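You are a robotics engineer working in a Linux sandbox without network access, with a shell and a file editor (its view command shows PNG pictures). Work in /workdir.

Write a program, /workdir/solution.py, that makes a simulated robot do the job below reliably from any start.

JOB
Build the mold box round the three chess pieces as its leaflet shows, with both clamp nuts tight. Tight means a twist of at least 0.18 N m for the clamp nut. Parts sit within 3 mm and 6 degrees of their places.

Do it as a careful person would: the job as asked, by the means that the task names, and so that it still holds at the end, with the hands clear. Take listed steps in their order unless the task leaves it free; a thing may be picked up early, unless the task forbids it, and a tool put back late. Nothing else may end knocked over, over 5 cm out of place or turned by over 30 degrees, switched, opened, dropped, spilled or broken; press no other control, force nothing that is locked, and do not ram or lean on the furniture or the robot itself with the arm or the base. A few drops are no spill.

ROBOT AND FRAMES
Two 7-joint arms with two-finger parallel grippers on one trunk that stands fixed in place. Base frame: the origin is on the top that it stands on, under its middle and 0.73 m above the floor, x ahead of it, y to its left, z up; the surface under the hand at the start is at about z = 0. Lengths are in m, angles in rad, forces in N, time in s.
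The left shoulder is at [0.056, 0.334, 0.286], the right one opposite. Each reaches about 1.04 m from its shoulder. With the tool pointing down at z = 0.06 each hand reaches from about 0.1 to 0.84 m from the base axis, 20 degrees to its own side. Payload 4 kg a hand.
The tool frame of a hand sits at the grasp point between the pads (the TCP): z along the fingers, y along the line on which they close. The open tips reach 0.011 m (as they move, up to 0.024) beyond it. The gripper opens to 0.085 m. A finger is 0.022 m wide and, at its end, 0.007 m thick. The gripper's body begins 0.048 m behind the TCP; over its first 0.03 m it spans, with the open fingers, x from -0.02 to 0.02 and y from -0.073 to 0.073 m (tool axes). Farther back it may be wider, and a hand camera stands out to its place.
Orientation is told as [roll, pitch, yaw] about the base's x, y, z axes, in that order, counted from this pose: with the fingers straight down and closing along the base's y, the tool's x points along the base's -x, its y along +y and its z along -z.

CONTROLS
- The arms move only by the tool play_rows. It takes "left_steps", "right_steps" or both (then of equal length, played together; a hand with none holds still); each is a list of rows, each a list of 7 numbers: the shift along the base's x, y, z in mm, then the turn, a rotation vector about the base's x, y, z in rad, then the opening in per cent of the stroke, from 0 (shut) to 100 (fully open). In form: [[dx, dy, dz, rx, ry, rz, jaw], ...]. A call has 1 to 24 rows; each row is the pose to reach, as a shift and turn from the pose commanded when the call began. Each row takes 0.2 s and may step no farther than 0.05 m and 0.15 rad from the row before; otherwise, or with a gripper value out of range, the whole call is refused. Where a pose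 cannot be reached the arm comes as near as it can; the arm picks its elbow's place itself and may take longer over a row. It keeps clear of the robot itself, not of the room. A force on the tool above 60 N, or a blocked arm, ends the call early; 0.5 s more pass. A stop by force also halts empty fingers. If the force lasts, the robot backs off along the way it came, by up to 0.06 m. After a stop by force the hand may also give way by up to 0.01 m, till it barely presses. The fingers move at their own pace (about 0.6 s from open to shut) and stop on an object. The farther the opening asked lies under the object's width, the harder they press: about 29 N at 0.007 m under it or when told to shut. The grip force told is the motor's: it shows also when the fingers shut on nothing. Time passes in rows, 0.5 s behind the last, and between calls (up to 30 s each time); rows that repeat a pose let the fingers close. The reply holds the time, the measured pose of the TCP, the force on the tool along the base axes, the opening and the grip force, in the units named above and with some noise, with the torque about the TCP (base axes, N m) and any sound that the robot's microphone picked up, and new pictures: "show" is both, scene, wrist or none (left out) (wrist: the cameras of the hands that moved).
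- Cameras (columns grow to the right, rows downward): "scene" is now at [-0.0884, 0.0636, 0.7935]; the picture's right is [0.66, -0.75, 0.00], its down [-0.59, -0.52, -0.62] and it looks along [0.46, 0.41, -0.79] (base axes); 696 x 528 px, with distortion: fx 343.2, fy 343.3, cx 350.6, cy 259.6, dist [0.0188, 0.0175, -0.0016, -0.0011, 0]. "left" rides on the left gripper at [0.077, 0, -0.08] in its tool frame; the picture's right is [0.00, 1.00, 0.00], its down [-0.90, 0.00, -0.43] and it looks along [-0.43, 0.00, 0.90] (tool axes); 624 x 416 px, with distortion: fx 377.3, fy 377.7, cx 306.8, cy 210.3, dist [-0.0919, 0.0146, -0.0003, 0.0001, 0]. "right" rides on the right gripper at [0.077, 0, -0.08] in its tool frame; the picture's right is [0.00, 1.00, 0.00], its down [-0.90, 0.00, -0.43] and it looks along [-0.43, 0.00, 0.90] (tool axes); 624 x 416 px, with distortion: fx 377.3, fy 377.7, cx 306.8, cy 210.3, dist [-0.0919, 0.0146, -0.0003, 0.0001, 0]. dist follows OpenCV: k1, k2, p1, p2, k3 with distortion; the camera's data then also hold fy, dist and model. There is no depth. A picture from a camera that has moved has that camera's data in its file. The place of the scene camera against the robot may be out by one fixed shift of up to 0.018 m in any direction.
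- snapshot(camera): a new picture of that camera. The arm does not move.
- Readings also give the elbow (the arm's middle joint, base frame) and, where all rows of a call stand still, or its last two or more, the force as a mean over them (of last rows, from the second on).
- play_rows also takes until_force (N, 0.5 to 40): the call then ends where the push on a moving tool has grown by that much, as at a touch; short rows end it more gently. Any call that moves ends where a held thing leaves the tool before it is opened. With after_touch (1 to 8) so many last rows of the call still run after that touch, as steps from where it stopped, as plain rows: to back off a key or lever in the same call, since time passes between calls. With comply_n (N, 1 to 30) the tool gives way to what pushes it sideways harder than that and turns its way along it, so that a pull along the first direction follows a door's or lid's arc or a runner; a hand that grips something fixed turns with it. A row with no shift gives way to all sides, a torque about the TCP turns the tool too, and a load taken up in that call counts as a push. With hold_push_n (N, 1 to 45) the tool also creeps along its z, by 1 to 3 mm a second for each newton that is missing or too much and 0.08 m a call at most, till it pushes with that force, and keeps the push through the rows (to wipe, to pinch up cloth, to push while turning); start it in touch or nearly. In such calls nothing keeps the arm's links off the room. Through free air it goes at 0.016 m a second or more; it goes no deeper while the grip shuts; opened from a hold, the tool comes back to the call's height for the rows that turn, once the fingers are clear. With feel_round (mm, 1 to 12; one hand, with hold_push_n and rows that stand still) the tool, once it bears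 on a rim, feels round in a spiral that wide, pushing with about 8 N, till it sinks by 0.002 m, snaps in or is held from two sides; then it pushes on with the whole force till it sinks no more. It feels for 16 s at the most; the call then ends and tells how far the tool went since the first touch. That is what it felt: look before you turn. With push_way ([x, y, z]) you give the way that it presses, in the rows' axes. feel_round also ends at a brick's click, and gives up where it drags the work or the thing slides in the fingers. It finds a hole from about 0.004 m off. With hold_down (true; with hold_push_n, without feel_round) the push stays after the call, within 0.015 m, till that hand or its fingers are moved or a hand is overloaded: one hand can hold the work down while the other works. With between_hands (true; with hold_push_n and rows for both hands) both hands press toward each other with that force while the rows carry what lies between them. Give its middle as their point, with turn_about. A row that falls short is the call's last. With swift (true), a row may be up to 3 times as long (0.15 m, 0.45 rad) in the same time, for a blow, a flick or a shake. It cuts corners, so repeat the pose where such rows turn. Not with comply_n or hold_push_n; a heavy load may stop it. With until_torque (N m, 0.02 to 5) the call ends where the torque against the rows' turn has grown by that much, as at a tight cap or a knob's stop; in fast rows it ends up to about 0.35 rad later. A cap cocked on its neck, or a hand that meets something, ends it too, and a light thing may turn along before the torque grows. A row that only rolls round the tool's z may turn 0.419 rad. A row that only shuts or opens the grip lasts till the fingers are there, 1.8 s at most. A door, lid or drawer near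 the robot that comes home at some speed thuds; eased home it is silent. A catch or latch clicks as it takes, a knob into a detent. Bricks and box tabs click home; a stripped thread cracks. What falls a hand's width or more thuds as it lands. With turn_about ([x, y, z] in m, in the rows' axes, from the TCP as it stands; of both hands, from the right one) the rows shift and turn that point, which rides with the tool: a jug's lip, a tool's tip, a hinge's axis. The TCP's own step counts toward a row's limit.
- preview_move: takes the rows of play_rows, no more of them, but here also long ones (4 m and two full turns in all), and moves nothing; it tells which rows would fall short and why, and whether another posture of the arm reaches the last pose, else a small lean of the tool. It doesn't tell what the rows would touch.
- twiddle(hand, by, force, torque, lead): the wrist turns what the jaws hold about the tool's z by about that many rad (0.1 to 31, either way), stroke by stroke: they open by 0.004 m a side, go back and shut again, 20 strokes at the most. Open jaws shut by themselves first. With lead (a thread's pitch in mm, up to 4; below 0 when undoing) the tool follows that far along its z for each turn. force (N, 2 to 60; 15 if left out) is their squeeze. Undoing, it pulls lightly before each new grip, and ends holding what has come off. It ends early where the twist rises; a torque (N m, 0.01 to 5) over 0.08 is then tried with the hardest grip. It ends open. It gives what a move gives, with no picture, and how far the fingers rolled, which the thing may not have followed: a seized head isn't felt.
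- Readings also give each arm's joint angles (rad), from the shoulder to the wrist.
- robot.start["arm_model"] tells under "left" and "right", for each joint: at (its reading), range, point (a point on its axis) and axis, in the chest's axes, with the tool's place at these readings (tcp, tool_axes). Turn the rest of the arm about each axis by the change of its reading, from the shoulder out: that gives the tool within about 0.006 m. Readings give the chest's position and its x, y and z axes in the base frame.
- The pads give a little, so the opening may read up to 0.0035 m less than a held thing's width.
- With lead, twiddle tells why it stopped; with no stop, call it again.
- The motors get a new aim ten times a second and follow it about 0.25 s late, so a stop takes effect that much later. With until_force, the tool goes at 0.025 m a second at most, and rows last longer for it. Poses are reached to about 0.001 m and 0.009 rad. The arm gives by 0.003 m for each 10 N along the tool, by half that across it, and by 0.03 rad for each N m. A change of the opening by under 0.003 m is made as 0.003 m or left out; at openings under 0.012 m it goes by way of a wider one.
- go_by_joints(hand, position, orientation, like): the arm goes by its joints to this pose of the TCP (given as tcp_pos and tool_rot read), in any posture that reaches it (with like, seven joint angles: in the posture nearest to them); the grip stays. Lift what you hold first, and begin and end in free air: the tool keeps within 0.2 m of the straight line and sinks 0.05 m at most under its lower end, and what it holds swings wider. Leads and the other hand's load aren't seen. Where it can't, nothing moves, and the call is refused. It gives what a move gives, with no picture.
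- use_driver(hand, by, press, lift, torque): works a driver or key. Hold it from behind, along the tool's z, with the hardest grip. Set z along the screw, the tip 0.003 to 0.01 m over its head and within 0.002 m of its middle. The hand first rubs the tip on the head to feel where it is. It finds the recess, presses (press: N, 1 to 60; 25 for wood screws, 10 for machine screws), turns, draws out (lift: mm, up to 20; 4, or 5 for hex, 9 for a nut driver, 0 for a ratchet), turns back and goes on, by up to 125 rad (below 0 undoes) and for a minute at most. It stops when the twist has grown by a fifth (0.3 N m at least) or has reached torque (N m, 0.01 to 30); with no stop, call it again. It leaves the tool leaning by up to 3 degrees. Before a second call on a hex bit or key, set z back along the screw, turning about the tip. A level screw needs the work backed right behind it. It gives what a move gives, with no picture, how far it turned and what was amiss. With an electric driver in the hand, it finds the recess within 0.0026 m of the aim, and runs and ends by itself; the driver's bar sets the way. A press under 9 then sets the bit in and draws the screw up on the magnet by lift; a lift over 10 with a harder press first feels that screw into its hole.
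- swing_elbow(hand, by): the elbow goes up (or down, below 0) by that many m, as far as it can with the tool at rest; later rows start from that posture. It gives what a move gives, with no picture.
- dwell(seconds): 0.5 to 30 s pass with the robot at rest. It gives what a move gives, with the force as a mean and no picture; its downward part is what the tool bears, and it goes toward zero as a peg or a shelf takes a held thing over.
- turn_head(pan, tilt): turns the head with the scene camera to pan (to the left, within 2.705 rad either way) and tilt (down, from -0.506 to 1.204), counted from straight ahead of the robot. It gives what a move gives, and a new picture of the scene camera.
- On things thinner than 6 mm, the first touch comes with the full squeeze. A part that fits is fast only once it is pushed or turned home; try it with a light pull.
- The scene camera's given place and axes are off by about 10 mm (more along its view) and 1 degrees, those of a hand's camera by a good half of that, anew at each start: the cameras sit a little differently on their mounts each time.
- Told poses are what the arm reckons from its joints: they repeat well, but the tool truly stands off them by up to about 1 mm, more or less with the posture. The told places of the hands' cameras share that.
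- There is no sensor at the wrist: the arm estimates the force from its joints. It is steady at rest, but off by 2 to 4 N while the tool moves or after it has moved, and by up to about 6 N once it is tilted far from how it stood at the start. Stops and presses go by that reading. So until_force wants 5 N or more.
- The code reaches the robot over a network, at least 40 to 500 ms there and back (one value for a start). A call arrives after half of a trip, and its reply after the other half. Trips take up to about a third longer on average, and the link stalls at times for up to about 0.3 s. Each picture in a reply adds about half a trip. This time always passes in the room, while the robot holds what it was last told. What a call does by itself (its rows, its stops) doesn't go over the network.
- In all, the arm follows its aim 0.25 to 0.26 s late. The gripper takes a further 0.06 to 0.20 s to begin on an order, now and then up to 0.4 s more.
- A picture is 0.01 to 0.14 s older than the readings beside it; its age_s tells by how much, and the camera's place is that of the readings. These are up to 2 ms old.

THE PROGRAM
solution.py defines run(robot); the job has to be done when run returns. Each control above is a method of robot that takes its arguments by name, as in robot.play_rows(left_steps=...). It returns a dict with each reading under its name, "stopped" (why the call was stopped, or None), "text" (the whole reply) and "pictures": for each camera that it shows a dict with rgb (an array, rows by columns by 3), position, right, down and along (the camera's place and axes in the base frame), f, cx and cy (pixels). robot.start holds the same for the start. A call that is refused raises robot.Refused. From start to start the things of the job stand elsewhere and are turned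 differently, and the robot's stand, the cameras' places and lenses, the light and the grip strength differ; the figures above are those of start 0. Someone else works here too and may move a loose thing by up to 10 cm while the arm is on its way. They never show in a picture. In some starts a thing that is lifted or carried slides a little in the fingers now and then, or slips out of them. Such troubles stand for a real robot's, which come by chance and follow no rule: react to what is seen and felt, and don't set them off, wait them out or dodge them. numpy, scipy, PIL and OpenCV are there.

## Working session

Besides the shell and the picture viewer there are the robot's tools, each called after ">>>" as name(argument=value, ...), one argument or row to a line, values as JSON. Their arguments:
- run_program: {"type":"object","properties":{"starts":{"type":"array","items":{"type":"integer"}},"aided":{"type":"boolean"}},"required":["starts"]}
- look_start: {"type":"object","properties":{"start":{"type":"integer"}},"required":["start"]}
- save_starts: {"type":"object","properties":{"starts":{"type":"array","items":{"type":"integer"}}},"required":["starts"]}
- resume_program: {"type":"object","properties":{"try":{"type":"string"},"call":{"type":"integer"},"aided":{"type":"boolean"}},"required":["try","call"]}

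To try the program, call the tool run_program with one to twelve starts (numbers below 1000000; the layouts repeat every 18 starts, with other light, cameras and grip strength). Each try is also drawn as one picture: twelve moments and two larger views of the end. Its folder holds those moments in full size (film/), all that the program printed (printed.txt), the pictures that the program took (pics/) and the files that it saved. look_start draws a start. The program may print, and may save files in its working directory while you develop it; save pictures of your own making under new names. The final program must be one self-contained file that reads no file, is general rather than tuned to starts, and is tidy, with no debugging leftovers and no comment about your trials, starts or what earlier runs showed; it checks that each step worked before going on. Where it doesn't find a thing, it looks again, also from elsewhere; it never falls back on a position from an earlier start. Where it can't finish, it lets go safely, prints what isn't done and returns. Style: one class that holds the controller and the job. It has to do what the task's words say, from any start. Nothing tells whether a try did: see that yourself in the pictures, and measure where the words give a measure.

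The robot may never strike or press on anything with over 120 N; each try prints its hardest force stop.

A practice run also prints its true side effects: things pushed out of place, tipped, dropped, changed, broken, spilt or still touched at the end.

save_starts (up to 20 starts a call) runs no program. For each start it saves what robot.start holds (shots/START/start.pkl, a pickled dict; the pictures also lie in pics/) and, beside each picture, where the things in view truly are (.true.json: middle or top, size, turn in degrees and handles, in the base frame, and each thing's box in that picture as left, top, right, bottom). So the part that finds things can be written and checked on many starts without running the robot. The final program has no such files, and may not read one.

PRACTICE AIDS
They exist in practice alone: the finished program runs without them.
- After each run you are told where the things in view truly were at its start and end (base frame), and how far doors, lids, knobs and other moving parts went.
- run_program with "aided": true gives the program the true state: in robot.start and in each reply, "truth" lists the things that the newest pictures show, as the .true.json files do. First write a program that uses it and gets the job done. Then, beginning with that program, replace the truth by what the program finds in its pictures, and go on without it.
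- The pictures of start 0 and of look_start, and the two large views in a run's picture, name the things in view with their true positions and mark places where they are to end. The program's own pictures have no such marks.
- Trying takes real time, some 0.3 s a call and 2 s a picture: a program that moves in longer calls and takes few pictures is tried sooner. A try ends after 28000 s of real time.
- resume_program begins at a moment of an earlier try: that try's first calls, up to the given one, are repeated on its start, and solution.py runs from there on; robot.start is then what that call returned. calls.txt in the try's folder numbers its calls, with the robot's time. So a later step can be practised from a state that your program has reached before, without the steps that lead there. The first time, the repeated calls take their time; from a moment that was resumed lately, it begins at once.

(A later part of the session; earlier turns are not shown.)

```bash
cd /workdir; sed -n 1,420p src/50_class.py
```

```text
# ----------------------------------------------------------------------------
# The job
# ----------------------------------------------------------------------------

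FLIGHT = 0.112          # the least height of the hand and its load on their way, above the studs
HIGH = 0.42             # a height from which the arm may go by its joints, above the leaflets
LEANS = np.radians([0, 10, 20, 30, 40, 50])
TOUCH = 9               # N that end a careful descent
KIT_RADIUS = 0.55       # how far from the base the kit's parts are looked for
PITCH = 1.0             # mm a turn, of the studs' thread
SNUG, TIGHT = 0.12, 0.3  # N m
SETBACKS = 14           # how many steps may go wrong before the job is given up


class MoldBoxBuilder:
    """The controller and the job. A step that goes wrong raises RuntimeError and is tried anew."""

    def __init__(self, robot):
        self.robot = robot
        self.readings = dict(robot.start)
        chest = pose_of(robot.start["chest position"], np.array(robot.start["chest axes"]).T)
        self.arms = {hand: arm_of(robot.start["arm_model"][hand], chest) for hand in HANDS}
        self.trunk = trunk_cloud(self.arms.values())
        self.parked = {hand: self.arm_cloud(hand) for hand in HANDS}
        self.jaws = {hand: STROKE for hand in HANDS}
        self.casts = {camera: [] for camera in HANDS + ("scene",)}
        self.mounts = {}
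        self.active = None
        self.load = None
        self.base = None
        self.tight = False
        self.things, self.spots = [], []
        self.overview, self.album = [], []
        self.steps = leaflet_steps()
        self.seats = [seat for step in self.steps for seat in step]

    # ---- Controller ----

    def call(self, control, **arguments):
        try:
            reply = getattr(self.robot, control)(**arguments)
        except self.robot.Refused as refusal:
            raise RuntimeError(f"{control} was refused: {refusal}") from refusal
        self.readings.update(reply)
        return reply

    def tool(self, hand):
        return pose_of(self.readings[hand + "_tcp_pos"], tool_rotation(*self.readings[hand + "_tool_rot"][::-1]))

    def joints(self, hand):
        return np.array(self.readings[hand + "_joint angles"])

    def width(self, hand):
        return self.readings[hand + "_gripper_width"]

    def play(self, hand, poses, **options):
        """Plays one row for each pose; tells whether the hand got to the last."""
        for batch in np.array_split(np.array(poses), (len(poses) + 23) // 24):
            steps = [step_between(self.tool(hand), pose) * [1000, 1000, 1000, 1, 1, 1] for pose in batch]
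            rows = [[*map(float, step), float(100 * self.jaws[hand] / STROKE)] for step in steps]
            stopped = self.call("play_rows", **{hand + "_steps": rows}, **options)["stopped"]
            if stopped or (np.abs(step_between(self.tool(hand), batch[-1])) > [0.005] * 3 + [0.04] * 3).any():
                return False
        return True

    def follow_path(self, hand, path, stride=0.03):
        return self.play(hand, paced(path, stride, True) + path[-1:])

    def move(self, hand, goal, stride=0.03):
        return self.follow_path(hand, line(self.tool(hand), goal), stride)

    def descend(self, hand, goal, stride=0.005):
        """Goes straight to a pose, or to where the hand or its load first bears on something."""
        return self.play(hand, paced(line(self.tool(hand), goal), stride, False), until_force=TOUCH)

    def set_jaws(self, hand, opening):
        self.jaws[hand] = min(opening, STROKE)
        self.play(hand, [self.tool(hand)] * 2)

    def lowest_point(self, hand, pose):
        low = lowest(pose, gripper_boxes(self.load_width(hand)))
        if self.load:
            low = min(low, carry(pose @ self.load.grip, KINDS[self.load.kind].mesh.points)[:, 2].min())
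        return low

    def load_width(self, hand):
        return KINDS[self.load.kind].width if self.load else self.jaws[hand]

    def rise(self, hand):
        """Takes the hand straight up to the height of flight."""
        pose = self.tool(hand)
        short = FLIGHT - self.lowest_point(hand, pose)
        if short > 0.002:
            self.move(hand, shifted(pose, UP * short), 0.015)

    def arm_cloud(self, hand):
        tool, elbow = self.tool(hand), self.readings[hand + "_elbow"]
        wrist = carry(tool, (0, 0, -0.31))
        return np.vstack([rod(self.arms[hand].shoulder, elbow, 0.07), rod(elbow, wrist, 0.06),
                          rod(wrist, carry(tool, (0, 0, -0.08)), 0.11)])

    def cloud(self, hand, without=(), above=-1.0):
        """Points on all that a hand could run into while the other one is parked."""
        points = np.vstack([carry(thing.pose, KINDS[thing.kind].cloud) for thing in self.things
                            if not any(thing is other for other in without)]
                           + [self.trunk, self.parked[HANDS[hand == "left"]]])
        return points[points[:, 2] > above]

    def passable(self, hand, path, cloud):
        """Whether the joints can follow a path with the hand and its load clear of everything."""
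        arm, joints, boxes = self.arms[hand], self.joints(hand), gripper_boxes(self.load_width(hand))
        least = min(slack(arm, joints) - 0.01, 0.05)
        for pose in path:
            joints = follow(arm, joints, pose, 6)
            if slack(arm, joints) < least:
                return False
        gaps = [box_gap(pose, boxes, cloud) for pose in path[::2] + path[-1:]]
        if self.load:
            kind = KINDS[self.load.kind]
            box = kind.middle[None], kind.half[None]
            gaps = np.minimum(gaps, [box_gap(pose @ self.load.grip, box, cloud) for pose in path[::2] + path[-1:]])
        return min(gaps) >= min(0.012, gaps[0] - 0.002, gaps[-1] - 0.002)

    def find_route(self, hand, goal):
        start, cloud = self.tool(hand), self.cloud(hand, above=FLIGHT - 0.01)
        floor = max(pose[2, 3] + FLIGHT - self.lowest_point(hand, pose) for pose in (start, goal))
        for height, extra_turn, pivot in product((floor, floor + 0.07, floor + 0.19), (0, 2 * np.pi, -2 * np.pi),
                                                 (None, self.arms[hand].shoulder)):
            path = route(start, goal, height, extra_turn, pivot)
            if self.passable(hand, path, cloud):
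                return path
        return None

    def resting_pose(self, hand, bearing, radius, yaw):
        return pose_of(self.arms[hand].shoulder * [1, 1, 0] + [radius * np.cos(bearing), radius * np.sin(bearing), HIGH],
                       tool_rotation(yaw))

    def go_by_joints(self, hand, pose):
        self.call("go_by_joints", hand=hand, position=pose[:3, 3].tolist(), orientation=tool_angles(pose).tolist(),
                  like=upright_posture(self.arms[hand], pose).tolist())

    def unwind(self, hand, goal):
        """Goes high up and from there, by the joints, to an easy posture on the goal's side."""
        pose, shoulder = self.tool(hand), self.arms[hand].shoulder
        bearings = [np.arctan2(*(carry(end, (0, 0, -0.31)) - shoulder)[1::-1]) for end in (pose, goal)]
        if pose[2, 3] < HIGH - 0.02:
            high = self.resting_pose(hand, bearings[0], 0.4, tool_angles(pose)[2])
            self.follow_path(hand, self.find_route(hand, high) or route(pose, high, 0, 0))
        if self.tool(hand)[2, 3] > HIGH - 0.03:
            self.go_by_joints(hand, self.resting_pose(hand, bearings[1], 0.4, bearings[1] + np.pi))

    def travel(self, hand, goal):
        """Takes a hand through free air to a pose, with the other hand parked."""
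        if self.active not in (None, hand):
            self.park(self.active)
        self.active = hand
        self.rise(hand)
        for _ in range(3):
            path = self.find_route(hand, goal)
            arrived = path is not None and self.follow_path(hand, path, 0.03 if self.load else 0.045)
            self.check_load(hand)
            if arrived:
                if abs(self.joints(hand)[2]) > 0.5:
                    self.call("swing_elbow", hand=hand, by=0.3)
                return
            self.unwind(hand, goal)
        raise RuntimeError(f"the {hand} hand found no way")

    def park(self, hand):
        bearing = 1.6 if hand == "left" else -1.6
        goal, self.active = self.resting_pose(hand, bearing, 0.27, bearing + np.pi), None
        self.rise(hand)
        self.unwind(hand, goal)
        if self.tool(hand)[2, 3] > HIGH - 0.03:
            self.go_by_joints(hand, goal)
        self.parked[hand] = self.arm_cloud(hand)

    def strain(self, hand, pose, opening, cloud, least=0.001):
        """How awkward a pose is for the joints and how cramped; infinite where it can't be had."""
        margin = slack(self.arms[hand], upright_posture(self.arms[hand], pose))
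        if margin < 0.08:
            return np.inf
        gap = box_gap(pose, gripper_boxes(opening), cloud)
        return 0.08 / margin + 0.004 / gap if gap > least else np.inf

    def effort(self, hand, pose):
        """How far a hand has to go and to turn for a pose."""
        turning = np.abs(upright_posture(self.arms[hand], pose) - self.joints(hand)).max()
        return 0.06 * turning + (0.3 if self.active not in (None, hand) else 0)

    # ---- Looking ----

    def look(self, camera, picture=None):
        picture = picture or self.robot.snapshot(camera=camera)["pictures"][camera]
        self.casts[camera].append(colour_cast(picture["rgb"]))
        view = view_of(picture, np.median(self.casts[camera], axis=0))
        view.camera, view.pose = camera, view.told @ self.mounts.get(camera, np.eye(4))
        if camera in HANDS:
            view.fingers = [(finger_mesh(self.width(camera)), self.tool(camera))]
        return view

    def look_round(self):
        """Pictures of the whole table from the head."""
        return [self.look("scene", self.call("turn_head", pan=pan, tilt=1.0)["pictures"]["scene"])
                for pan in (0.75, 0.0, -0.75)]

    def bodies(self, *without):
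        if self.load:
            self.load.pose = self.tool(self.active) @ self.load.grip
        return [body_of(thing) for thing in self.things + [self.load]
                if thing and not any(thing is other for other in without)]

    def vantages(self, hand, target, distance, avoid, aslant):
        """Poses from which a hand's camera sees a point, best first, unlike the yaws to avoid."""
        cloud, found = self.cloud(hand, above=FLIGHT - 0.01), []
        for slant in sorted((0.0, 0.3, -0.3, 0.6, -0.6, 0.9, -0.9), key=lambda slant: abs(slant - aslant)):
            for yaw in np.arange(0.15, 2 * np.pi, np.pi / 8):
                pose = aimed_tool(target, distance * (1 + 0.4 * slant ** 2), yaw, slant)
                cost = self.strain(hand, pose, STROKE, cloud, 0.02)
                sight = carry(pose, CAMERA_AT) - target
                along = np.clip((cloud - target) @ sight / (sight @ sight), 0, 1)[:, None]
                if (cost < np.inf and self.lowest_point(hand, pose) > FLIGHT
                        and np.linalg.norm(cloud - target - along * sight, axis=1).min() > 0.025):
                    cost += sum(np.exp(3 * np.cos(yaw - other) - 3) for other in avoid)
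                    found.append((cost + abs(slant - aslant) + self.effort(hand, pose), pose))
            if len(found) >= 10:
                break
        return sorted(found, key=lambda option: option[0])

    def look_at(self, target, distance, hands=None, avoid=(), aslant=0.0):
        """A picture of a point from the hand that is best placed for it, or None."""
        options = [(cost, hand, pose) for hand in hands or ([self.active] if self.load else self.mounts)
                   for cost, pose in self.vantages(hand, target, distance, avoid, aslant)[:2]]
        loaded = self.load
        for _, hand, pose in sorted(options, key=lambda option: option[0])[:2]:
            try:
                self.travel(hand, pose)
                return self.look(hand)
            except RuntimeError as trouble:
                if loaded and not self.load:
                    raise
                print(trouble)
        return None

    def fit_base(self, views, pose, doubt, reaches=(8, 4, 2.5)):
        """Fits the base together with the posts and the frame on it; other things only hide some of it."""
        seats = [seat for seat in self.seats if seat.part and seat.kind in ("post", "frame")]
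        mesh = joined(KINDS["base"].mesh, *(moved(KINDS[seat.kind].mesh, seat.pose) for seat in seats))
        return fit(views, mesh, pose, doubt, self.bodies(self.base, *(seat.part for seat in seats)), reaches)

    def find_base(self, view):
        """The base's pose as one picture shows it, from afar or with a camera yet to be calibrated."""
        pose = search([view], KINDS["base"], [body_of(thing) for thing in self.things if thing.kind == "leaflet"])[0]
        results = []
        for yaw in (0, np.pi):
            result = self.fit_base([view], pose @ flat_pose(0, 0, 0, yaw), doubt_of(12, 12, 1, 4), (16, 12, 6))
            results.append(self.fit_base([view], result.pose, doubt_of(5, 5, 2, 2), (6, 3, 2.5)))
        return min(results, key=lambda result: result.miss)

    def calibrate(self):
        """Finds how each hand's camera sits on its mount, from looks at the base from all round."""
        sightings, self.album = [], []
        for hand in HANDS:
            yaws = []
            for along in (0.05, -0.05, 0.03, -0.03, 0.0, 0.0):
                view = self.look_at(carry(self.base.pose, (along, 0, 0)), 0.27 + 0.01 * len(yaws), [hand], yaws)
                if view is None:
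                    break
                yaws.append(tool_angles(self.tool(hand))[2])
                result = self.find_base(view)
                if result.support > 0.7:
                    self.album.append(view)
                    sightings.append((hand, view.told, inverse(view.pose) @ result.pose))
                    self.base.pose = flat_pose(*result.pose[:2, 3], 0, yaw_of(result.pose))
                if sum(sighting[0] == hand for sighting in sightings) == 4:
                    break
        if len(sightings) < 3:
            raise RuntimeError("the mold base was not seen well enough")
        self.base.pose, self.mounts, error = solve_mounts(sightings, self.base.pose)
        if error > 0.002:
            self.mounts = {}
            raise RuntimeError("the looks at the mold base don't agree")
        for view in self.album:
            view.pose = view.told @ self.mounts[view.camera]

    def get_bearings(self):
        """Finds the leaflets and the base from the head, then calibrates the hand cameras."""
        for hand in HANDS:
            self.move(hand, shifted(self.tool(hand), UP * (HIGH - self.tool(hand)[2, 3])))
            self.park(hand)
        self.things, self.overview = [], self.look_round()
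        for _ in range(4):
            pose, score = search(self.overview, KINDS["leaflet"], self.bodies())
            if score < 0.6:
                break
            self.things.append(thing_of("leaflet", pose))
        pose, score = search(self.overview, KINDS["base"], self.bodies())
        if score < 0.25:
            raise RuntimeError("the mold base is not in sight")
        self.base = thing_of("base", pose)
        self.things.append(self.base)
        self.calibrate()

    def known(self, kind):
        return [thing for thing in self.things if thing.kind == kind]

    def forget(self, thing):
        self.things = [other for other in self.things if other is not thing]

    def notice(self, view):
        """Brings the small loose parts up to date with a picture."""
        for colour, names in SMALL_PARTS.items():
            for part in [part for name in names for part in self.loose(name)]:
                distance = np.linalg.norm(middle_of(part) - view.pose[:3, 3])
                score, in_sight = agreement(view, *body_of(part), self.bodies(part))
                if in_sight < 0.7 or (score > 0.6 and distance > 1.1 * part.seen_from) or distance > 0.6:
                    continue
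                pixel = project(view, carry(part.pose, KINDS[part.kind].cloud.mean(0)))
                found = recognise(view, pixel, names, part.pose[2, 3], self.bodies(part))
                if found:
                    self.adopt(part, view, *found)
                elif score < 0.5 or (distance < 0.3 and not part.sure):
                    self.forget(part)
            for pixel in blobs(view, colour, self.bodies()):
                found = recognise(view, pixel, names, 0.0, self.bodies())
                if (found and apart(found[1], self.base.pose) < KIT_RADIUS
                        and all(apart(found[1], thing.pose) > 0.018 for thing in self.things)):
                    self.things.append(thing_of(None, np.eye(4)))
                    self.adopt(self.things[-1], view, *found)

    def adopt(self, part, view, kind, pose):
        """Takes over what a picture shows of a part. It is sure once a close look bears out an earlier one."""
        distance = np.linalg.norm(pose[:3, 3] - view.pose[:3, 3])
        part.sure = distance < 0.3 and apart(part.pose, pose) < 0.006
        if kind == "post":
            pose, plain = turned_by_grooves(view, pose)
            part.sure &= plain > 0.4
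        part.kind, part.pose, part.seen_from = kind, pose, distance

    def loose(self, kind):
        return [thing for thing in self.known(kind) if not any(thing is seat.part for seat in self.seats)]

    def lookouts(self, centre):
        """Points of the table to look at, nearest to a centre first."""
        points = [centre * [1, 1, 0] + [0.2 * i, 0.24 * j, 0] for i, j in product(range(-3, 4), repeat=2)]
        points = [point for point in points if point[0] > 0.02 and np.linalg.norm(point[:2] - centre[:2]) < 0.6]
        return sorted(points, key=lambda point: np.linalg.norm(point - centre))

    def locate(self, name, views):
        """Finds the rack or the frame roughly in some pictures, then measures it from two sides."""
        kind = KINDS[name]
        pose, score = search(views, kind, self.bodies())
        if score < 0.3:
            return
        views, yaws = [], []
        for _ in range(2):
            view = self.look_at(pose[:3, 3], 0.33, avoid=yaws)
            if view is not None:
                views.append(view)
                yaws.append(tool_angles(self.tool(view.camera))[2])
        pose, score = search(views, kind, self.bodies()) if views else (None, 0)
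        if score > 0.4:
            self.things += (fit_rack if name == "rack" else fit_frame)(views, pose, self.bodies())
        self.album += views

    def survey(self):
        """Looks over the table round the base till all the kit is found."""
        for name in ("frame", "rack"):
            self.locate(name, self.overview + self.album)
        for view in self.album:
            self.notice(view)
        for target in self.lookouts(self.base.pose[:3, 3])[1:]:
            if all(len(self.known(seat.kind)) >= sum(other.kind == seat.kind for other in step)
                   for step in self.steps for seat in step):
                break
            self.scan(target, 0.42)
        for leaflet in self.known("leaflet"):
            result = fit(self.album, *body_of(leaflet), doubt_of(20, 0.5, 0.3, 4), self.bodies(leaflet), (24, 12, 6, 3))
            if result.support > 0.35:
                leaflet.pose = result.pose

    def scan(self, target, distance, avoid=()):
        """Looks at a point of the table for whatever is still missing."""
        view = self.look_at(target, distance, avoid=avoid)
        if view is not None:
            self.album.append(view)
            for name in ("frame", "rack"):
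                if not self.known(name) and not (self.load and self.load.kind == name):
                    self.locate(name, [view])
            self.notice(view)

    def seek(self, kind, centre):
        """Looks for a part, near where it was first, then farther off and from other sides."""
        for distance in (0.36, 0.3):
            for target in self.lookouts(centre):
                self.scan(target, distance, [tool_angles(self.tool(self.active))[2]] if self.active else [])
                if self.loose(kind):
                    return
        raise RuntimeError(f"no {kind} was found")

    def track_base(self, view, guess=None):
        """Brings the base's pose, and that of the parts on it, up to date; tells whether it was seen."""
        result = self.fit_base([view], self.base.pose if guess is None else guess, doubt_of(2, 0.4, 0.1, 1))
        if result.support < 0.55 or result.count < 40:
            return False
        pose = flat_pose(*result.pose[:2, 3], 0, yaw_of(result.pose))
        for part in (seat.part for seat in self.seats if seat.part):
            part.pose = pose @ inverse(self.base.pose) @ part.pose
        self.base.pose = pose
        return True

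    def watch_base(self, yaws):
        """A picture of the whole base, unlike the yaws given; the base is searched for if it has been moved."""
        for distance in (0.3, 0.36, 0.42):
            view = self.look_at(self.base.pose[:3, 3], distance, avoid=yaws)
            if view is not None:
                yaws.append(tool_angles(self.tool(view.camera))[2])
                if self.track_base(view) or self.track_base(view, self.find_base(view).pose):
```

```bash
cd /workdir; sed -n 420,810p src/50_class.py
```

```text
                if self.track_base(view) or self.track_base(view, self.find_base(view).pose):
                    return view
        raise RuntimeError("the mold base was not found")

    def sits(self, seat, view):
        """Whether a picture shows a seat's part in place, or None where too little of it is in sight."""
        part, others = seat.part, self.bodies(seat.part)
        if "wall" in seat.kind:
            return shows_wall(view, part, others)
        result = fit([view], KINDS[seat.kind].face, part.pose, doubt_of(1.5, 0.5, 0.5, 1.5), others, (6, 3, 2.5))
        if result.count < 40:
            return None
        return result.support > 0.45 and apart(result.pose, part.pose) < 0.0025

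    # ---- Planning ----

    def hover_over(self, pose, kind, grasp):
        """The tool's pose over a grasp, high enough for the part to clear everything."""
        return shifted(pose @ grasp, UP * (FLIGHT - min(lowest(pose @ grasp, gripper_boxes(kind.width)),
                                                        carry(pose, kind.mesh.points)[:, 2].min())))

    def handling(self, hand, kind, pose, grasp, cloud):
        """The strain of holding a part at a pose in this grasp, and of the way up from there."""
        opening = kind.width + kind.room
        if (pose @ grasp)[2, 2] > -0.5 or lowest(pose @ grasp, gripper_boxes(kind.width)) < 0.001:
            return np.inf
        low = self.strain(hand, pose @ grasp, opening, cloud)
        return low if low == np.inf else max(low, self.strain(hand, self.hover_over(pose, kind, grasp), opening, cloud))

    def plan(self, parts, targets):
        """The easiest way to take one of the parts to one of the targets (seat, pose), or None."""
        kind, best = KINDS[parts[0].kind], SimpleNamespace(cost=np.inf)
        for size, hand, sign in product(LEANS, self.mounts, (1, -1)):
            if 2 * size >= best.cost or (size == 0 and sign < 0):
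                continue
            grasps, cloud = list(grasps_of(kind, sign * size)), self.cloud(hand, parts)
            picks = []
            for part in parts:
                around = self.cloud(hand, [part])
                for k, (_, off, grasp) in enumerate(grasps):
                    cost = self.handling(hand, kind, part.pose, grasp, around) + 2 * size + 8 * off
                    if cost < np.inf:
                        cost += self.effort(hand, part.pose @ grasp) + part.failed.count((hand, sign * size, k))
                        picks.append((cost, part, k))
            places = {}
            for cost, part, k in sorted(picks, key=lambda pick: pick[0])[:6]:
                for (number, (seat, pose)), way in product(enumerate(targets), range(kind.turns)):
                    if cost >= best.cost or (seat and seat.kind == "nut" and size):
                        break
                    turned_pose = pose @ flat_pose(0, 0, 0, 2 * np.pi * way / kind.turns)
                    key = number, k // kind.spins, (k + way * kind.spins // kind.turns) % kind.spins
                    if key not in places:
                        places[key] = self.handling(hand, kind, turned_pose, grasps[k][2], cloud)
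                    if cost + places[key] < best.cost:
                        postures = [upright_posture(self.arms[hand], at @ grasps[k][2]) for at in (part.pose, turned_pose)]
                        total = cost + places[key] + 0.04 * np.abs(postures[0] - postures[1]).max()
                        if total < best.cost:
                            best = SimpleNamespace(cost=total, hand=hand, part=part, grasp=grasps[k][2], seat=seat,
                                                   name=(hand, sign * size, k), target=turned_pose)
        return best if best.cost < np.inf else None

    def plan_for(self, parts, seats):
        """A plan to take a part to a seat, or else to a spot on the table from where that can be done."""
        targets = [(seat, self.base.pose @ seat.pose) for seat in seats]
        plan = self.plan(parts, targets)
        for spot in self.free_spots(parts) if plan is None else ():
            stops = [thing_of(parts[0].kind, flat_pose(*spot, 0, yaw)) for yaw in (0, np.pi / 4, np.pi / 2, np.pi)]
            stops = [stop for stop in stops[:4 if parts[0].kind == "post" else 1] if self.plan([stop], targets)]
            plan = stops and self.plan(parts, [(None, stop.pose) for stop in stops])
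            if plan:
                break
        return plan

    def free_spots(self, without):
        """Places where small parts stood and that are clear now, the easiest to reach first."""
        cloud = self.cloud("left", without)[:, :2]
        spots = [spot for spot in self.spots if np.linalg.norm(cloud - spot, axis=1).min() > 0.035]
        return sorted(spots, key=lambda spot: min(abs(np.linalg.norm(spot - arm.shoulder[:2]) - 0.45)
                                                  for arm in self.arms.values()))

    # ---- Handling ----

    def measure(self, part, view):
        """Brings a part's pose up to date from close by; tells whether it is sure."""
        if "wall" in part.kind:
            rack = min(self.known("rack"), key=lambda rack: apart(rack.pose, part.pose))
            result = fit([view], *body_of(rack), doubt_of(2, 0.4, 0.1, 0.5), self.bodies(rack))
            part.sure = result.support > 0.5
            if part.sure:
                shift = flat_pose(*result.pose[:2, 3], 0, yaw_of(result.pose)) @ inverse(rack.pose)
                for thing in [rack] + self.loose("long wall") + self.loose("short wall"):
                    thing.pose = shift @ thing.pose
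        elif part.kind == "frame":
            result = fit([view], *body_of(part), doubt_of(4, 2, 3, 3), self.bodies(part), axes=part.pose)
            part.sure = result.support > 0.6
            if part.sure:
                part.pose = result.pose
            else:
                self.forget(part)
        self.notice(view)
        return part.sure and any(thing is part for thing in self.things)

    def approach(self, seats):
        """Hovers over a part for one of the seats and returns the plan for it, once a close look bears it out."""
        name, centre = seats[0].kind, self.base.pose[:3, 3]
        plan = None
        for _ in range(8):
            if not self.loose(name):
                self.seek(name, centre)
            plan = plan or self.plan_for(self.loose(name), seats)
            if not plan:
                for part in self.loose(name):
                    self.forget(part)
                raise RuntimeError(f"there is no way to take the {name}")
            part, kind, hand = plan.part, KINDS[name], plan.hand
            self.jaws[hand] = kind.width + kind.room
            self.travel(hand, self.hover_over(part.pose, kind, plan.grasp))
            centre, tried, plan = part.pose[:3, 3], plan.name, None
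            if self.measure(part, self.look(hand)) and part.kind == name:
                plan = self.plan_for([part], seats)
                step = plan and step_between(self.tool(hand), self.hover_over(part.pose, kind, plan.grasp))
                if plan and plan.hand == hand and np.linalg.norm(step[:3]) < 0.02 and np.linalg.norm(step[3:]) < 0.3:
                    return plan
            else:
                part.failed.append(tried)
        raise RuntimeError(f"the {name} could not be made out")

    def check_load(self, hand):
        if self.load and self.width(hand) < KINDS[self.load.kind].width - 0.0042:
            name, self.load = self.load.kind, None
            raise RuntimeError(f"the {name} slipped out of the fingers")

    def reach_round(self, hand, part, grasp):
        """Lets the open fingers down round a part."""
        goal = part.pose @ grasp
        self.descend(hand, goal)
        if np.linalg.norm(self.tool(hand)[:3, 3] - goal[:3, 3]) > 0.0035:
            raise RuntimeError(f"the fingers did not get round the {part.kind}")

    def pick(self, plan):
        hand, part, kind = plan.hand, plan.part, KINDS[plan.part.kind]
        goal, seen = part.pose @ plan.grasp, part.pose
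        top = carry(part.pose, kind.mesh.points)[:, 2].max()
        part.failed.append(plan.name)
        self.move(hand, self.hover_over(part.pose, kind, plan.grasp))
        self.descend(hand, shifted(goal, UP * (top + 0.012 - lowest(goal, gripper_boxes(kind.width)))), 0.01)
        if not shows_part(self.look(hand), part, self.bodies(part)):
            part.sure = False
            raise RuntimeError(f"the {part.kind} is not where it was")
        self.reach_round(hand, part, plan.grasp)
        self.set_jaws(hand, 0)
        if not -0.0042 < self.width(hand) - kind.width < 0.002:
            raise RuntimeError(f"the fingers did not close on the {part.kind}")
        self.forget(part)
        part.failed.pop()
        self.load, part.home = part, seen
        part.grip = part.taken = inverse(self.tool(hand)) @ part.pose
        if part.kind == "frame":
            self.things.append(thing_of("rest", flat_pose(*seen[:2, 3], 0, yaw_of(seen))))
        elif seen[2, 3] < 0.001:
            self.spots.append(seen[:2, 3])
        self.rise(hand)
        self.check_load(hand)

    def feel_grip(self, hand, view):
        """Brings the load's pose in the fingers up to date; it is taken to have slid only where that is plain."""
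        part, tool = self.load, self.tool(hand)
        face, others = KINDS[part.kind].face, self.bodies(part)
        result = fit([view], face, tool @ part.taken, np.array([1.5, 0.8, 0.4, 2, 3, 2]) / 1000, others, axes=tool)
        if result.support < 0.6:
            slid = fit([view], face, tool @ part.taken, np.array([4, 1, 5, 4, 80, 4]) / 1000, others,
                       (20, 12, 6, 3, 2.5), axes=tool)
            if slid.support > max(0.6, result.support + 0.2):
                result, part.taken = slid, inverse(tool) @ slid.pose
        if result.support > 0.5:
            part.grip = inverse(tool) @ result.pose
        return result

    def insert(self, plan):
        """Carries the load to its seat and lets it down into it."""
        hand, part, seat = plan.hand, self.load, plan.seat
        way = inverse(self.base.pose) @ plan.target

        def goal(height):
            return shifted(self.base.pose @ way, UP * height) @ inverse(part.grip)

        def seated():
            self.check_load(hand)
            return (self.tool(hand) @ part.grip)[2, 3] - seat.pose[2, 3] - seat.stop < min(0.005, (seat.depth - seat.stop) / 2)

        high = max(FLIGHT - seat.pose[2, 3], seat.depth + 0.015)
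        self.travel(hand, goal(high))
        for _ in range(3):
            for height in (seat.depth + 0.012, seat.depth + 0.004):
                view = self.look(hand)
                if not self.track_base(view):
                    self.watch_base([])
                    self.travel(hand, goal(high))
                    view = self.look(hand)
                    self.track_base(view)
                self.feel_grip(hand, view)
                self.move(hand, goal(height), 0.012)
                self.check_load(hand)
            self.descend(hand, goal(seat.stop - 0.0015), 0.003)
            if not seated():
                self.play(hand, [self.tool(hand)] * 2, hold_push_n=TOUCH, feel_round=3, push_way=[0, 0, -1])
                self.descend(hand, shifted(self.tool(hand), UP * (goal(seat.stop - 0.0015) - self.tool(hand))[2, 3]), 0.003)
            if seated():
                return
            self.move(hand, shifted(self.tool(hand), UP * (goal(high) - self.tool(hand))[2, 3]), 0.012)
        raise RuntimeError(f"the {part.kind} did not go into its seat")

    def release(self, hand):
        part, kind = self.load, KINDS[self.load.kind]
        part.pose, self.load = self.tool(hand) @ part.grip, None
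        self.things.append(part)
        self.set_jaws(hand, kind.width + kind.room * 0.7)

    def set_down(self, hand, pose):
        """Puts the load down at a pose off the base, or right below if the hand finds no way there."""
        part = self.load
        try:
            self.travel(hand, self.hover_over(pose, KINDS[part.kind], inverse(part.grip)))
            self.feel_grip(hand, self.look(hand))
        except RuntimeError:
            if not self.load:
                raise
            pose = shifted(self.tool(hand) @ part.grip, -UP * self.lowest_point(hand, self.tool(hand)))
        goal = pose @ inverse(part.grip)
        self.descend(hand, shifted(goal, UP * 0.02), 0.01)
        self.descend(hand, shifted(goal, UP * -0.0015), 0.003)
        self.check_load(hand)
        self.release(hand)
        part.pose, part.sure, part.seen_from = pose, False, np.inf
        self.rise(hand)

    def let_go(self):
        """Frees the working hand; a part that is still in it goes back to where it was taken from."""
        hand = self.active
        if self.load:
            self.set_down(hand, self.load.home)
        elif hand:
            if self.jaws[hand] == 0:
                self.set_jaws(hand, self.width(hand) + 0.014)
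            self.rise(hand)

    # ---- The clamp nuts ----

    def twiddle(self, hand, turns, torque):
        """Turns the nut between the fingers; returns how far, in turns, and whether it got to the torque."""
        reply = self.call("twiddle", hand=hand, by=2 * np.pi * turns, force=20, torque=torque, lead=PITCH)
        self.jaws[hand] = self.width(hand)
        if reply["stopped"] and "twist" not in reply["stopped"]:
            raise RuntimeError(f"the nut could not be turned: {reply['stopped']}")
        return abs(reply["fingers rolled"]) / (2 * np.pi), bool(reply["stopped"])

    def roll(self, hand, angle, **options):
        tool, count = self.tool(hand), int(abs(angle) / 0.3) + 1
        self.play(hand, [tool @ flat_pose(0, 0, 0, angle * (k + 1) / count) for k in range(count)], **options)

    def start_nut(self, hand):
        """Lets the held nut take the thread and runs it down till it stands just clear of the frame."""
        self.roll(hand, 0.5 * np.sign(self.joints(hand)[6] or 1), hold_push_n=6)
        self.release(hand)
        self.twiddle(hand, 4.75, SNUG)

    def take_nut(self, seat):
        """Brings open fingers round a nut on its stud; returns the hand."""
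        kind = KINDS["nut"]
        plan = self.plan([seat.part], [(seat, seat.part.pose)])
        if not plan:
            raise RuntimeError("there is no way to the nut")
        self.jaws[plan.hand] = kind.width + 0.012
        for _ in range(3):
            self.travel(plan.hand, self.hover_over(seat.part.pose, kind, plan.grasp))
            if self.track_base(self.look(plan.hand)):
                self.move(plan.hand, shifted(seat.part.pose @ plan.grasp, UP * 0.016))
                self.reach_round(plan.hand, seat.part, plan.grasp)
                return plan.hand
            self.watch_base([])
        raise RuntimeError("the mold box could not be made out over the nut")

    def screw_down(self, hand, torque):
        """Turns the nut between the fingers till it takes a torque; returns the turns that this took."""
        total = 0
        for _ in range(4):
            turns, stopped = self.twiddle(hand, 2, torque)
            total += turns
            if stopped:
                return total
        raise RuntimeError("the nut does not get tight")

    def clamp(self):
        """Tightens the nuts in turn; a single one would lever the frame up over the nearer wall."""
        first, second = sorted(self.steps[-1], key=lambda seat: -apart(seat.part.pose, self.tool(self.active)))
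        hand = self.take_nut(second)
        self.screw_down(hand, SNUG)
        self.twiddle(hand, -0.4, SNUG)
        self.let_go()
        for visit, seat in enumerate([first, second] * 3):
            turns = self.screw_down(self.take_nut(seat), TIGHT)
            self.let_go()
            if visit >= 2 and turns < 0.15:
                self.tight = True
                return
        raise RuntimeError("the nuts do not stay tight")

    # ---- The steps ----

    def fill(self, seats):
        """Brings a part to one of the seats, which are all of one kind, or one stop nearer to them."""
        plan = self.approach(seats)
        hand, part, seat = plan.hand, plan.part, plan.seat
        self.pick(plan)
        if seat is None:
            self.set_down(hand, plan.target)
            return
        self.insert(plan)
        if part.kind == "nut":
            self.start_nut(hand)
        else:
            self.release(hand)
        seat.part, part.pose = part, self.base.pose @ seat.pose
        self.rise(hand)
        view = self.look(hand)
        if not (self.track_base(view) and self.sits(seat, view)):
            self.inspect()

    def inspect(self):
        """Looks at the parts on the base; a seat whose part is plainly not in it is free again."""
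        doubtful = [seat for seat in self.seats if seat.part]
        misses = {id(seat): 0 for seat in doubtful}
        yaws = []
        for _ in range(3):
            view = self.watch_base(yaws)
            for seat in list(doubtful):
                verdict = self.sits(seat, view)
                misses[id(seat)] += verdict is False
                if verdict:
                    doubtful = [other for other in doubtful if other is not seat]
            if not any(misses[id(seat)] for seat in doubtful):
                return
        for seat in doubtful:
            if misses[id(seat)] >= 2:
                print(f"a {seat.kind} is not in its seat")
                self.forget(seat.part)
                seat.part = None

    def advance(self):
        """Does the next thing that the job needs; tells whether there was one."""
        free = [seat for seat in self.seats if seat.part is None]
        if not self.mounts:
            self.get_bearings()
            self.survey()
        elif free:
            self.fill([seat for seat in free if seat.kind == free[0].kind])
        elif not self.tight:
            self.clamp()
            self.inspect()
        else:
            return False
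        return True

    def run(self):
        for setback in range(SETBACKS):
            try:
                self.let_go()
                if setback and self.mounts:
                    self.inspect()
                while self.advance():
                    pass
                break
            except RuntimeError as trouble:
                print(trouble)
        try:
            self.let_go()
            if self.active:
                self.park(self.active)
        except RuntimeError as trouble:
            print(trouble)
        undone = [f"a {seat.kind} is not in place" for seat in self.seats if seat.part is None]
        undone += [] if self.tight else ["the clamp nuts are not tight"]
        print("Not done: " + "; ".join(undone) if undone else "The mold box is built and clamped.")


def run(robot):
    MoldBoxBuilder(robot).run()
```

```bash
cd /workdir; cat dev/hook.py dev/lib.py dev/drops.py dev/stat.py dev/build.sh dev/resume.py
```

```text
# ======== DEV HOOK (not part of the final program) ========
import time as _time, traceback as _tb, pickle as _pickle
np.set_printoptions(precision=3, suppress=True, linewidth=200)
_NAMES = {"base": "mold base", "rook": "resin rook", "bishop": "resin bishop", "pawn": "resin pawn", "post": "corner post",
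          "frame": "top frame", "nut": "clamp nut", "long wall": "long wall", "short wall": "short wall", "leaflet": "leaflet"}
def _show(pose):
    return f'{np.round(pose[:3,3]*1000,1)} {np.round(np.degrees(Rotation.from_matrix(pose[:3,:3]).as_euler("xyz")),1)}'
_S = SimpleNamespace(job=None, n=0, truth={}, view=0, cpu=_time.process_time(), drawn=0, wall=_time.time())
def _log(*a):
    print(f'[{_S.n:3d} t{_S.job.readings["t"]:.0f} c{_time.process_time()-_S.cpu:.0f} w{_time.time()-_S.wall:.0f}]', *a, flush=True)
class _Robot:
    def __init__(s, r): s.r = r; s.start = r.start; s.Refused = r.Refused; s.note(r.start)
    def note(s, reply):
        if reply.get("truth"): _S.truth = reply["truth"]
    def __getattr__(s, name):
        def f(**k):
            _S.n += 1
            reply = getattr(s.r, name)(**k); s.note(reply)
            if name == "play_rows" and "feel_round" in k: _log("   feel", reply["text"][-200:].replace("\n", " | "))
            if reply.get("sound") or "sound" in reply.get("text", "") or "heard" in reply.get("text", ""): _log("   SOUND", reply.get("sound"), reply["text"][-160:].replace("\n", " | "))
            if reply.get("stopped"):
                h = k.get("hand") or ("left" if "left_steps" in k else "right")
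                _log("   stopped", name, reply["stopped"], reply.get(h + "_tcp_pos"), reply.get(h + "_ft_force"), reply.get(h + "_gripper_width"))
            return reply
        return f
def _err(thing, pose=None):
    pose = thing.pose if pose is None else pose
    if thing.kind not in _NAMES: return ""
    m = carry(pose, KINDS[thing.kind].middle)
    ts = [t for t in _S.truth if t["name"] == _NAMES.get(thing.kind)]
    if thing.kind == "leaflet": m = carry(pose, (0, 0.0965, 0.1325))
    if not ts: return ""
    t = min(ts, key=lambda t: np.linalg.norm(m - t["centre"]))
    return f'err {np.round((m - t["centre"]) * 1000, 1)} yaw {(np.degrees(yaw_of(pose)) - t["yaw"] + 180) % 360 - 180:.0f} tilt {t["tilt"]}'
def _draw(view, bodies, name, others=()):
    im = cv2.resize(np.clip(view.rgb[..., ::-1], 0, 255).astype("u1"), None, fx=1.5, fy=1.5, interpolation=cv2.INTER_CUBIC)
    for k, (m, p) in enumerate(bodies):
        for q in outline(view, m, p, list(others) + bodies[:k] + bodies[k+1:]).pixels:
            cv2.circle(im, tuple(np.round((q + 0.5) * 1.5 - 0.5).astype(int)), 1, (0, 0, 255), -1)
    cv2.imwrite(f"d{_S.n:03d}_{name}.jpg", im)
def _wrap(name, after):
    old = getattr(MoldBoxBuilder, name)
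    def new(self, *a, **k):
        t = _time.process_time(); r = old(self, *a, **k); _S.cpu += _time.process_time() - _time.process_time()
        after(self, r, *a, **k); return r
    setattr(MoldBoxBuilder, name, new)
def _things(self, *a, **k):
    for t in self.things: _log("  ", t.kind, _show(t.pose), t.sure, _err(t))
_wrap("get_bearings", lambda s, r: (_log("mounts", {h: _show(m) for h, m in s.mounts.items()}), _things(s)))
_wrap("survey", _things)
_wrap("find_base", lambda s, r, v: _log("find_base", v.camera, _show(r.pose), round(r.support, 2), r.count, round(r.miss, 2)))
_wrap("unwind", lambda s, r, h, g: _log("unwind", h, s.joints(h)))
_wrap("travel", lambda s, r, h, g: _log("travel", h, np.round(g[:3, 3], 3), np.round(tool_angles(g), 2), "J", np.round(s.joints(h), 2)))
_wrap("plan", lambda s, r, parts, t: _log("plan", parts[0].kind, r and (round(r.cost, 2), r.name, np.round(r.part.pose[:2, 3], 3), r.seat and r.seat.pose[:2, 3])))
_wrap("measure", lambda s, r, p, v: (_log("measure", p.kind, r, _show(p.pose), _err(p)), _draw(v, [body_of(p)], "measure", s.bodies(p))))
_wrap("pick", lambda s, r, p: _log("picked", p.part.kind, "width", s.width(p.hand), "grip", _show(p.part.grip)))
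_wrap("feel_grip", lambda s, r, h, v: (_log("  grip", _show(s.load.grip), round(r.support, 2), r.count, round(r.miss, 2), "w", s.width(h), _err(s.load, r.pose)),
      _draw(v, [(KINDS[s.load.kind].face, r.pose)], "grip", s.bodies(s.load))))
_wrap("fit_base", lambda s, r, *a: s.mounts and _log("  base", _show(r.pose), round(r.support, 2), r.count, round(r.miss, 2), _err(s.base, r.pose)))
_wrap("insert", lambda s, r, p: _log("inserted", p.part.kind, r, s.readings[p.hand + "_ft_force"]))
_wrap("fill", lambda s, r, seats: _log("filled", [(t["name"], np.round(1000 * carry(inverse(s.base.pose), t["centre"]), 1), t["tilt"], t["foot_top_z"]) for t in _S.truth if t["name"] == _NAMES[seats[0].kind]]))
def _tr(self, *names):
    return [(t["name"][-5:], np.round(1000 * carry(inverse(self.base.pose), t["centre"]), 1), t["yaw"], t["tilt"]) for t in _S.truth if t["name"] in names]
_wrap("sits", lambda s, r, seat, v: r or (_log("  sits", seat.kind, seat.pose[:2, 3], r), r is False and _draw(v, [(KINDS[seat.kind].face, seat.part.pose)], "sits_" + seat.kind[:4], s.bodies(seat.part))))
_wrap("inspect", lambda s, r: _log("inspected"))
_wrap("twiddle", lambda s, r, h, turns, torque: (_log("twiddle", h, turns, torque, r, s.readings.get("strokes"), _show(s.tool(h))), _AID and (s.call("snapshot", camera=h), _log("     ", _tr(s, "clamp nut", "top frame", "mold base")))))
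_wrap("set_down", lambda s, r, h, p: _log("set down", _show(p)))
_wrap("seek", lambda s, r, k, c: _log("sought", k))
_wrap("scan", lambda s, r, t, *a: _log("scan", t))
def _dump(self, *a):
    state = {k: v for k, v in vars(self).items() if k not in ("robot", "overview", "album")}
    state["readings"] = {k: v for k, v in state["readings"].items() if k not in ("pictures", "truth")}
    _pickle.dump(state, open(f"state_{_S.n:03d}.pkl", "wb"))
_wrap("advance", _dump)
_oldshows = shows_part
def shows_part(view, part, others):
    before = part.pose; r = _oldshows(view, part, others)
    _log("  shows", part.kind, r, np.round(1000 * (part.pose - before)[:3, 3], 1), _err(part))
    if not r: _draw(view, [body_of(part)], "shows", others)
    return r
_AID = False
_RESUME = None
_look = MoldBoxBuilder.look
def _looked(self, camera, picture=None):
    view = _look(self, camera, picture)
    state = dict(n=_S.n, camera=camera, pose=view.pose, told=view.told, cast=np.median(self.casts[camera], axis=0), things=[dict(vars(t)) for t in self.things],
                 load=self.load and dict(vars(self.load)), tool=camera in HANDS and self.tool(camera), width=camera in HANDS and self.width(camera), truth=_S.truth)
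    with open("looks.pkl", "ab") as f: _pickle.dump(state, f)
    return view
MoldBoxBuilder.look = _looked
def run(robot):
    global _AID
    print("wall", _time.strftime("%H:%M:%S"))
    _AID = bool(robot.start.get("truth"))
    if _RESUME:
        import base64, zlib
        _S.job = MoldBoxBuilder.__new__(MoldBoxBuilder)
        vars(_S.job).update(_pickle.loads(zlib.decompress(base64.b64decode(_RESUME[1]))), robot=_Robot(robot), overview=[], album=[])
        _S.job.readings.update(robot.start); _S.n = _RESUME[0]
        if "_after_resume" in globals(): _after_resume(_S.job)
    else:
        _S.job = MoldBoxBuilder(_Robot(robot))
    try: _S.job.run()
    except Exception: _tb.print_exc(file=__import__("sys").stdout)
    _log("end")
import glob,json,pickle,sys,time
sys.path.insert(0,'/workdir/dev')
exec(''.join(open(f).read() for f in sorted(glob.glob('/workdir/src/*.py'))))
from sheet import sheet
np.set_printoptions(precision=4,suppress=True,linewidth=200)
def load_pic(path):
    p=json.load(open(path[:-4]+'.json')); p['rgb']=cv2.imread(path)[...,::-1].copy(); return p
def draw(view,bodies,others=(),scale=2,crop=False,size=400):
    os_=[outline(view,m,p,list(others)) for m,p in bodies]
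    px=np.vstack([o.pixels for o in os_]+[np.zeros((0,2))])
    im=np.clip(view.rgb[...,::-1],0,255).astype('u1')
    if crop and len(px):
        c=(px.max(0)+px.min(0))/2; s=max(40,np.ptp(px,axis=0).max()*0.6); scale=size/2/s
        im=cv2.warpAffine(im,np.array([[scale,0,size/2-c[0]*scale],[0,scale,size/2-c[1]*scale]]),(size,size),flags=cv2.INTER_CUBIC); px=(px-c)*scale+size/2
    else:
        im=cv2.resize(im,None,fx=scale,fy=scale,interpolation=cv2.INTER_CUBIC); px=(px+0.5)*scale-0.5
    for p in px: cv2.circle(im,tuple(np.round(p).astype(int)),1 if scale>1.3 else 0,(0,0,255),-1)
    return im
def show(pose): return f'{np.round(pose[:3,3]*1000,1)} {np.round(np.degrees(Rotation.from_matrix(pose[:3,:3]).as_euler("xyz")),1)}'
def load_view(path):
    p=load_pic(path); return view_of(p,colour_cast(p['rgb']))
def load_looks(run):
    """views with the job's state at each look of a run"""
    run=glob.glob(f'/workdir/runs/{run}*')[0]
    out=[]; f=open(f'{run}/looks.pkl','rb')
    pics={p[:-5]+'.png':json.load(open(p))['position'] for p in sorted(glob.glob(f'{run}/pics/*.json')) if 'true' not in p}
    used=set()
    while True:
        try: s=pickle.load(f)
        except EOFError: break
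        c=[p for p,q in pics.items() if np.abs(np.array(q)-s['told'][:3,3]).max()<1e-6 and s['camera'] in p.split('/')[-1]]
        s['file']=([p for p in c if p not in used and '/000_' not in p] or c)[0]; used.add(s['file']); out.append(s)
    return out
def view_at(s):
    v=view_of(load_pic(s['file']),s['cast']); v.pose=s['pose']; v.camera=s['camera']
    assert np.abs(v.told-s['told']).max()<1e-3
    if s['camera'] in HANDS: v.fingers=[(finger_mesh(s['width']),s['tool'])]
    return v
def job_at(s,start=7):
    J=MoldBoxBuilder(SimpleNamespace(start=pickle.load(open(f'/workdir/shots/{start%18}/start.pkl','rb'))))
    J.things=[SimpleNamespace(**t) for t in s['things']]; J.base=(J.known('base')+[None])[0]
    if s['camera'] in HANDS:
        h=s['camera']; J.active=h; J.load=s['load'] and SimpleNamespace(**s['load'])
        J.readings[h+'_tcp_pos']=s['tool'][:3,3]; J.readings[h+'_tool_rot']=tool_angles(s['tool']); J.readings[h+'_gripper_width']=s['width']
    return J

def _run(self):
    rng = np.random.default_rng(int(1e4 * abs(self.readings["right_moment"][0] + self.readings["left_tcp_pos"][1] + self.readings["left_ft_force"][1])))
    self.get_bearings(); self.survey()
    names = ["short wall", "long wall", "post", "rook", "bishop", "pawn", "nut", "long wall", "short wall", "post"]
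    for name in names:
        try:
            if not self.loose(name): continue
            seats = [s for s in self.seats if s.kind == name]
            plan = self.plan(self.loose(name), [(s, self.base.pose @ s.pose) for s in seats])
            if not plan: continue
            hand, part, kind = plan.hand, plan.part, KINDS[name]
            self.jaws[hand] = kind.width + kind.room
            self.travel(hand, self.hover_over(part.pose, kind, plan.grasp))
            if not self.measure(part, self.look(hand)) or part.kind != name: continue
            try:
                self.pick(plan)
                path = self.find_route(hand, self.hover_over(plan.target, kind, plan.grasp))
                rows = paced(path, 0.03, True); k = int(max(1, len(rows) * rng.choice([0.05, 0.15, 0.3, 0.5, 0.8])))
                steps = [step_between(self.tool(hand), p) * [1000, 1000, 1000, 1, 1, 1] for p in rows[:min(k + 3, 24)]]
                self.call("play_rows", **{hand + "_steps": [[*map(float, s), 0.0 if i < k - 1 else 60.0] for i, s in enumerate(steps)]})
            except RuntimeError as t:
                print(t)
                if "slipped" not in str(t): self.let_go(); continue
            self.load = None; self.jaws[hand] = STROKE
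            at = self.tool(hand)[:3, 3] * [1, 1, 0]
            _log("DROP", name, at)
            self.look_at(at, 0.38)
            ts = [t for t in _S.truth if t["name"] == _NAMES[name] and all(np.linalg.norm(middle_of(o) - t["centre"]) > 0.006 for o in self.known(name)) and t["centre"] not in _S.drops]
            _log("   fallen", [(t["centre"], t["yaw"], t["tilt"], t["foot_top_z"]) for t in ts])
            if not ts: continue
            t = min(ts, key=lambda t: np.linalg.norm(t["centre"] - at)); _S.drops.append(t["centre"])
            yaws, first = [], _S.n
            for k in range(3):
                v = self.look_at(np.array(t["centre"]), 0.2, avoid=yaws, aslant=0.6)
                if v is not None: yaws.append(tool_angles(self.tool(v.camera))[2])
            _pickle.dump(dict(name=name, truth=t, first=first, last=_S.n, at=at), open("drops.pkl", "ab"))
        except RuntimeError as t:
            print(t)
_S.drops = []
MoldBoxBuilder.run = _run

class _End(Exception): pass
def _check(self, hand):
    if self.load and self.width(hand) < KINDS[self.load.kind].width - 0.0042:
        name, self.load = self.load.kind, None
        at = self.tool(hand)[:3, 3] * [1, 1, 0]
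        _log("SLIP", name, at); self.jaws[hand] = STROKE; _dump(self)
        yaws = []
        for k in range(3):
            v = self.look_at(at, 0.36 if k == 0 else 0.28, avoid=yaws)
            if v is not None:
                yaws.append(tool_angles(self.tool(v.camera))[2])
                _log([(t["name"], t["centre"], t["tilt"], t["foot_top_z"]) for t in _S.truth if t["name"] == _NAMES[name]])
        raise _End()
MoldBoxBuilder.check_load = _check
def _start(self, hand):
    self.roll(hand, 0.5 * np.sign(self.joints(hand)[6] or 1), hold_push_n=6)
    self.release(hand)
MoldBoxBuilder.start_nut = _start
def _clamp(self): raise _End()
MoldBoxBuilder.clamp = _clamp
SETBACKS = 3
#!/bin/bash
cd /workdir; cat src/*.py > solution.py; for h in "$@"; do cat dev/$h >> solution.py; done; python3 -c "import ast;ast.parse(open('solution.py').read())"
import sys,glob,base64,zlib
run,n=sys.argv[1],int(sys.argv[2])
d=glob.glob(f"/workdir/runs/{run}*")[0]
b=base64.b64encode(zlib.compress(open(f"{d}/state_{n:03d}.pkl","rb").read())).decode()
open("/workdir/dev/res.py","w").write(f"\n_RESUME = ({n}, {b!r})\n")
print(d,len(b))
```

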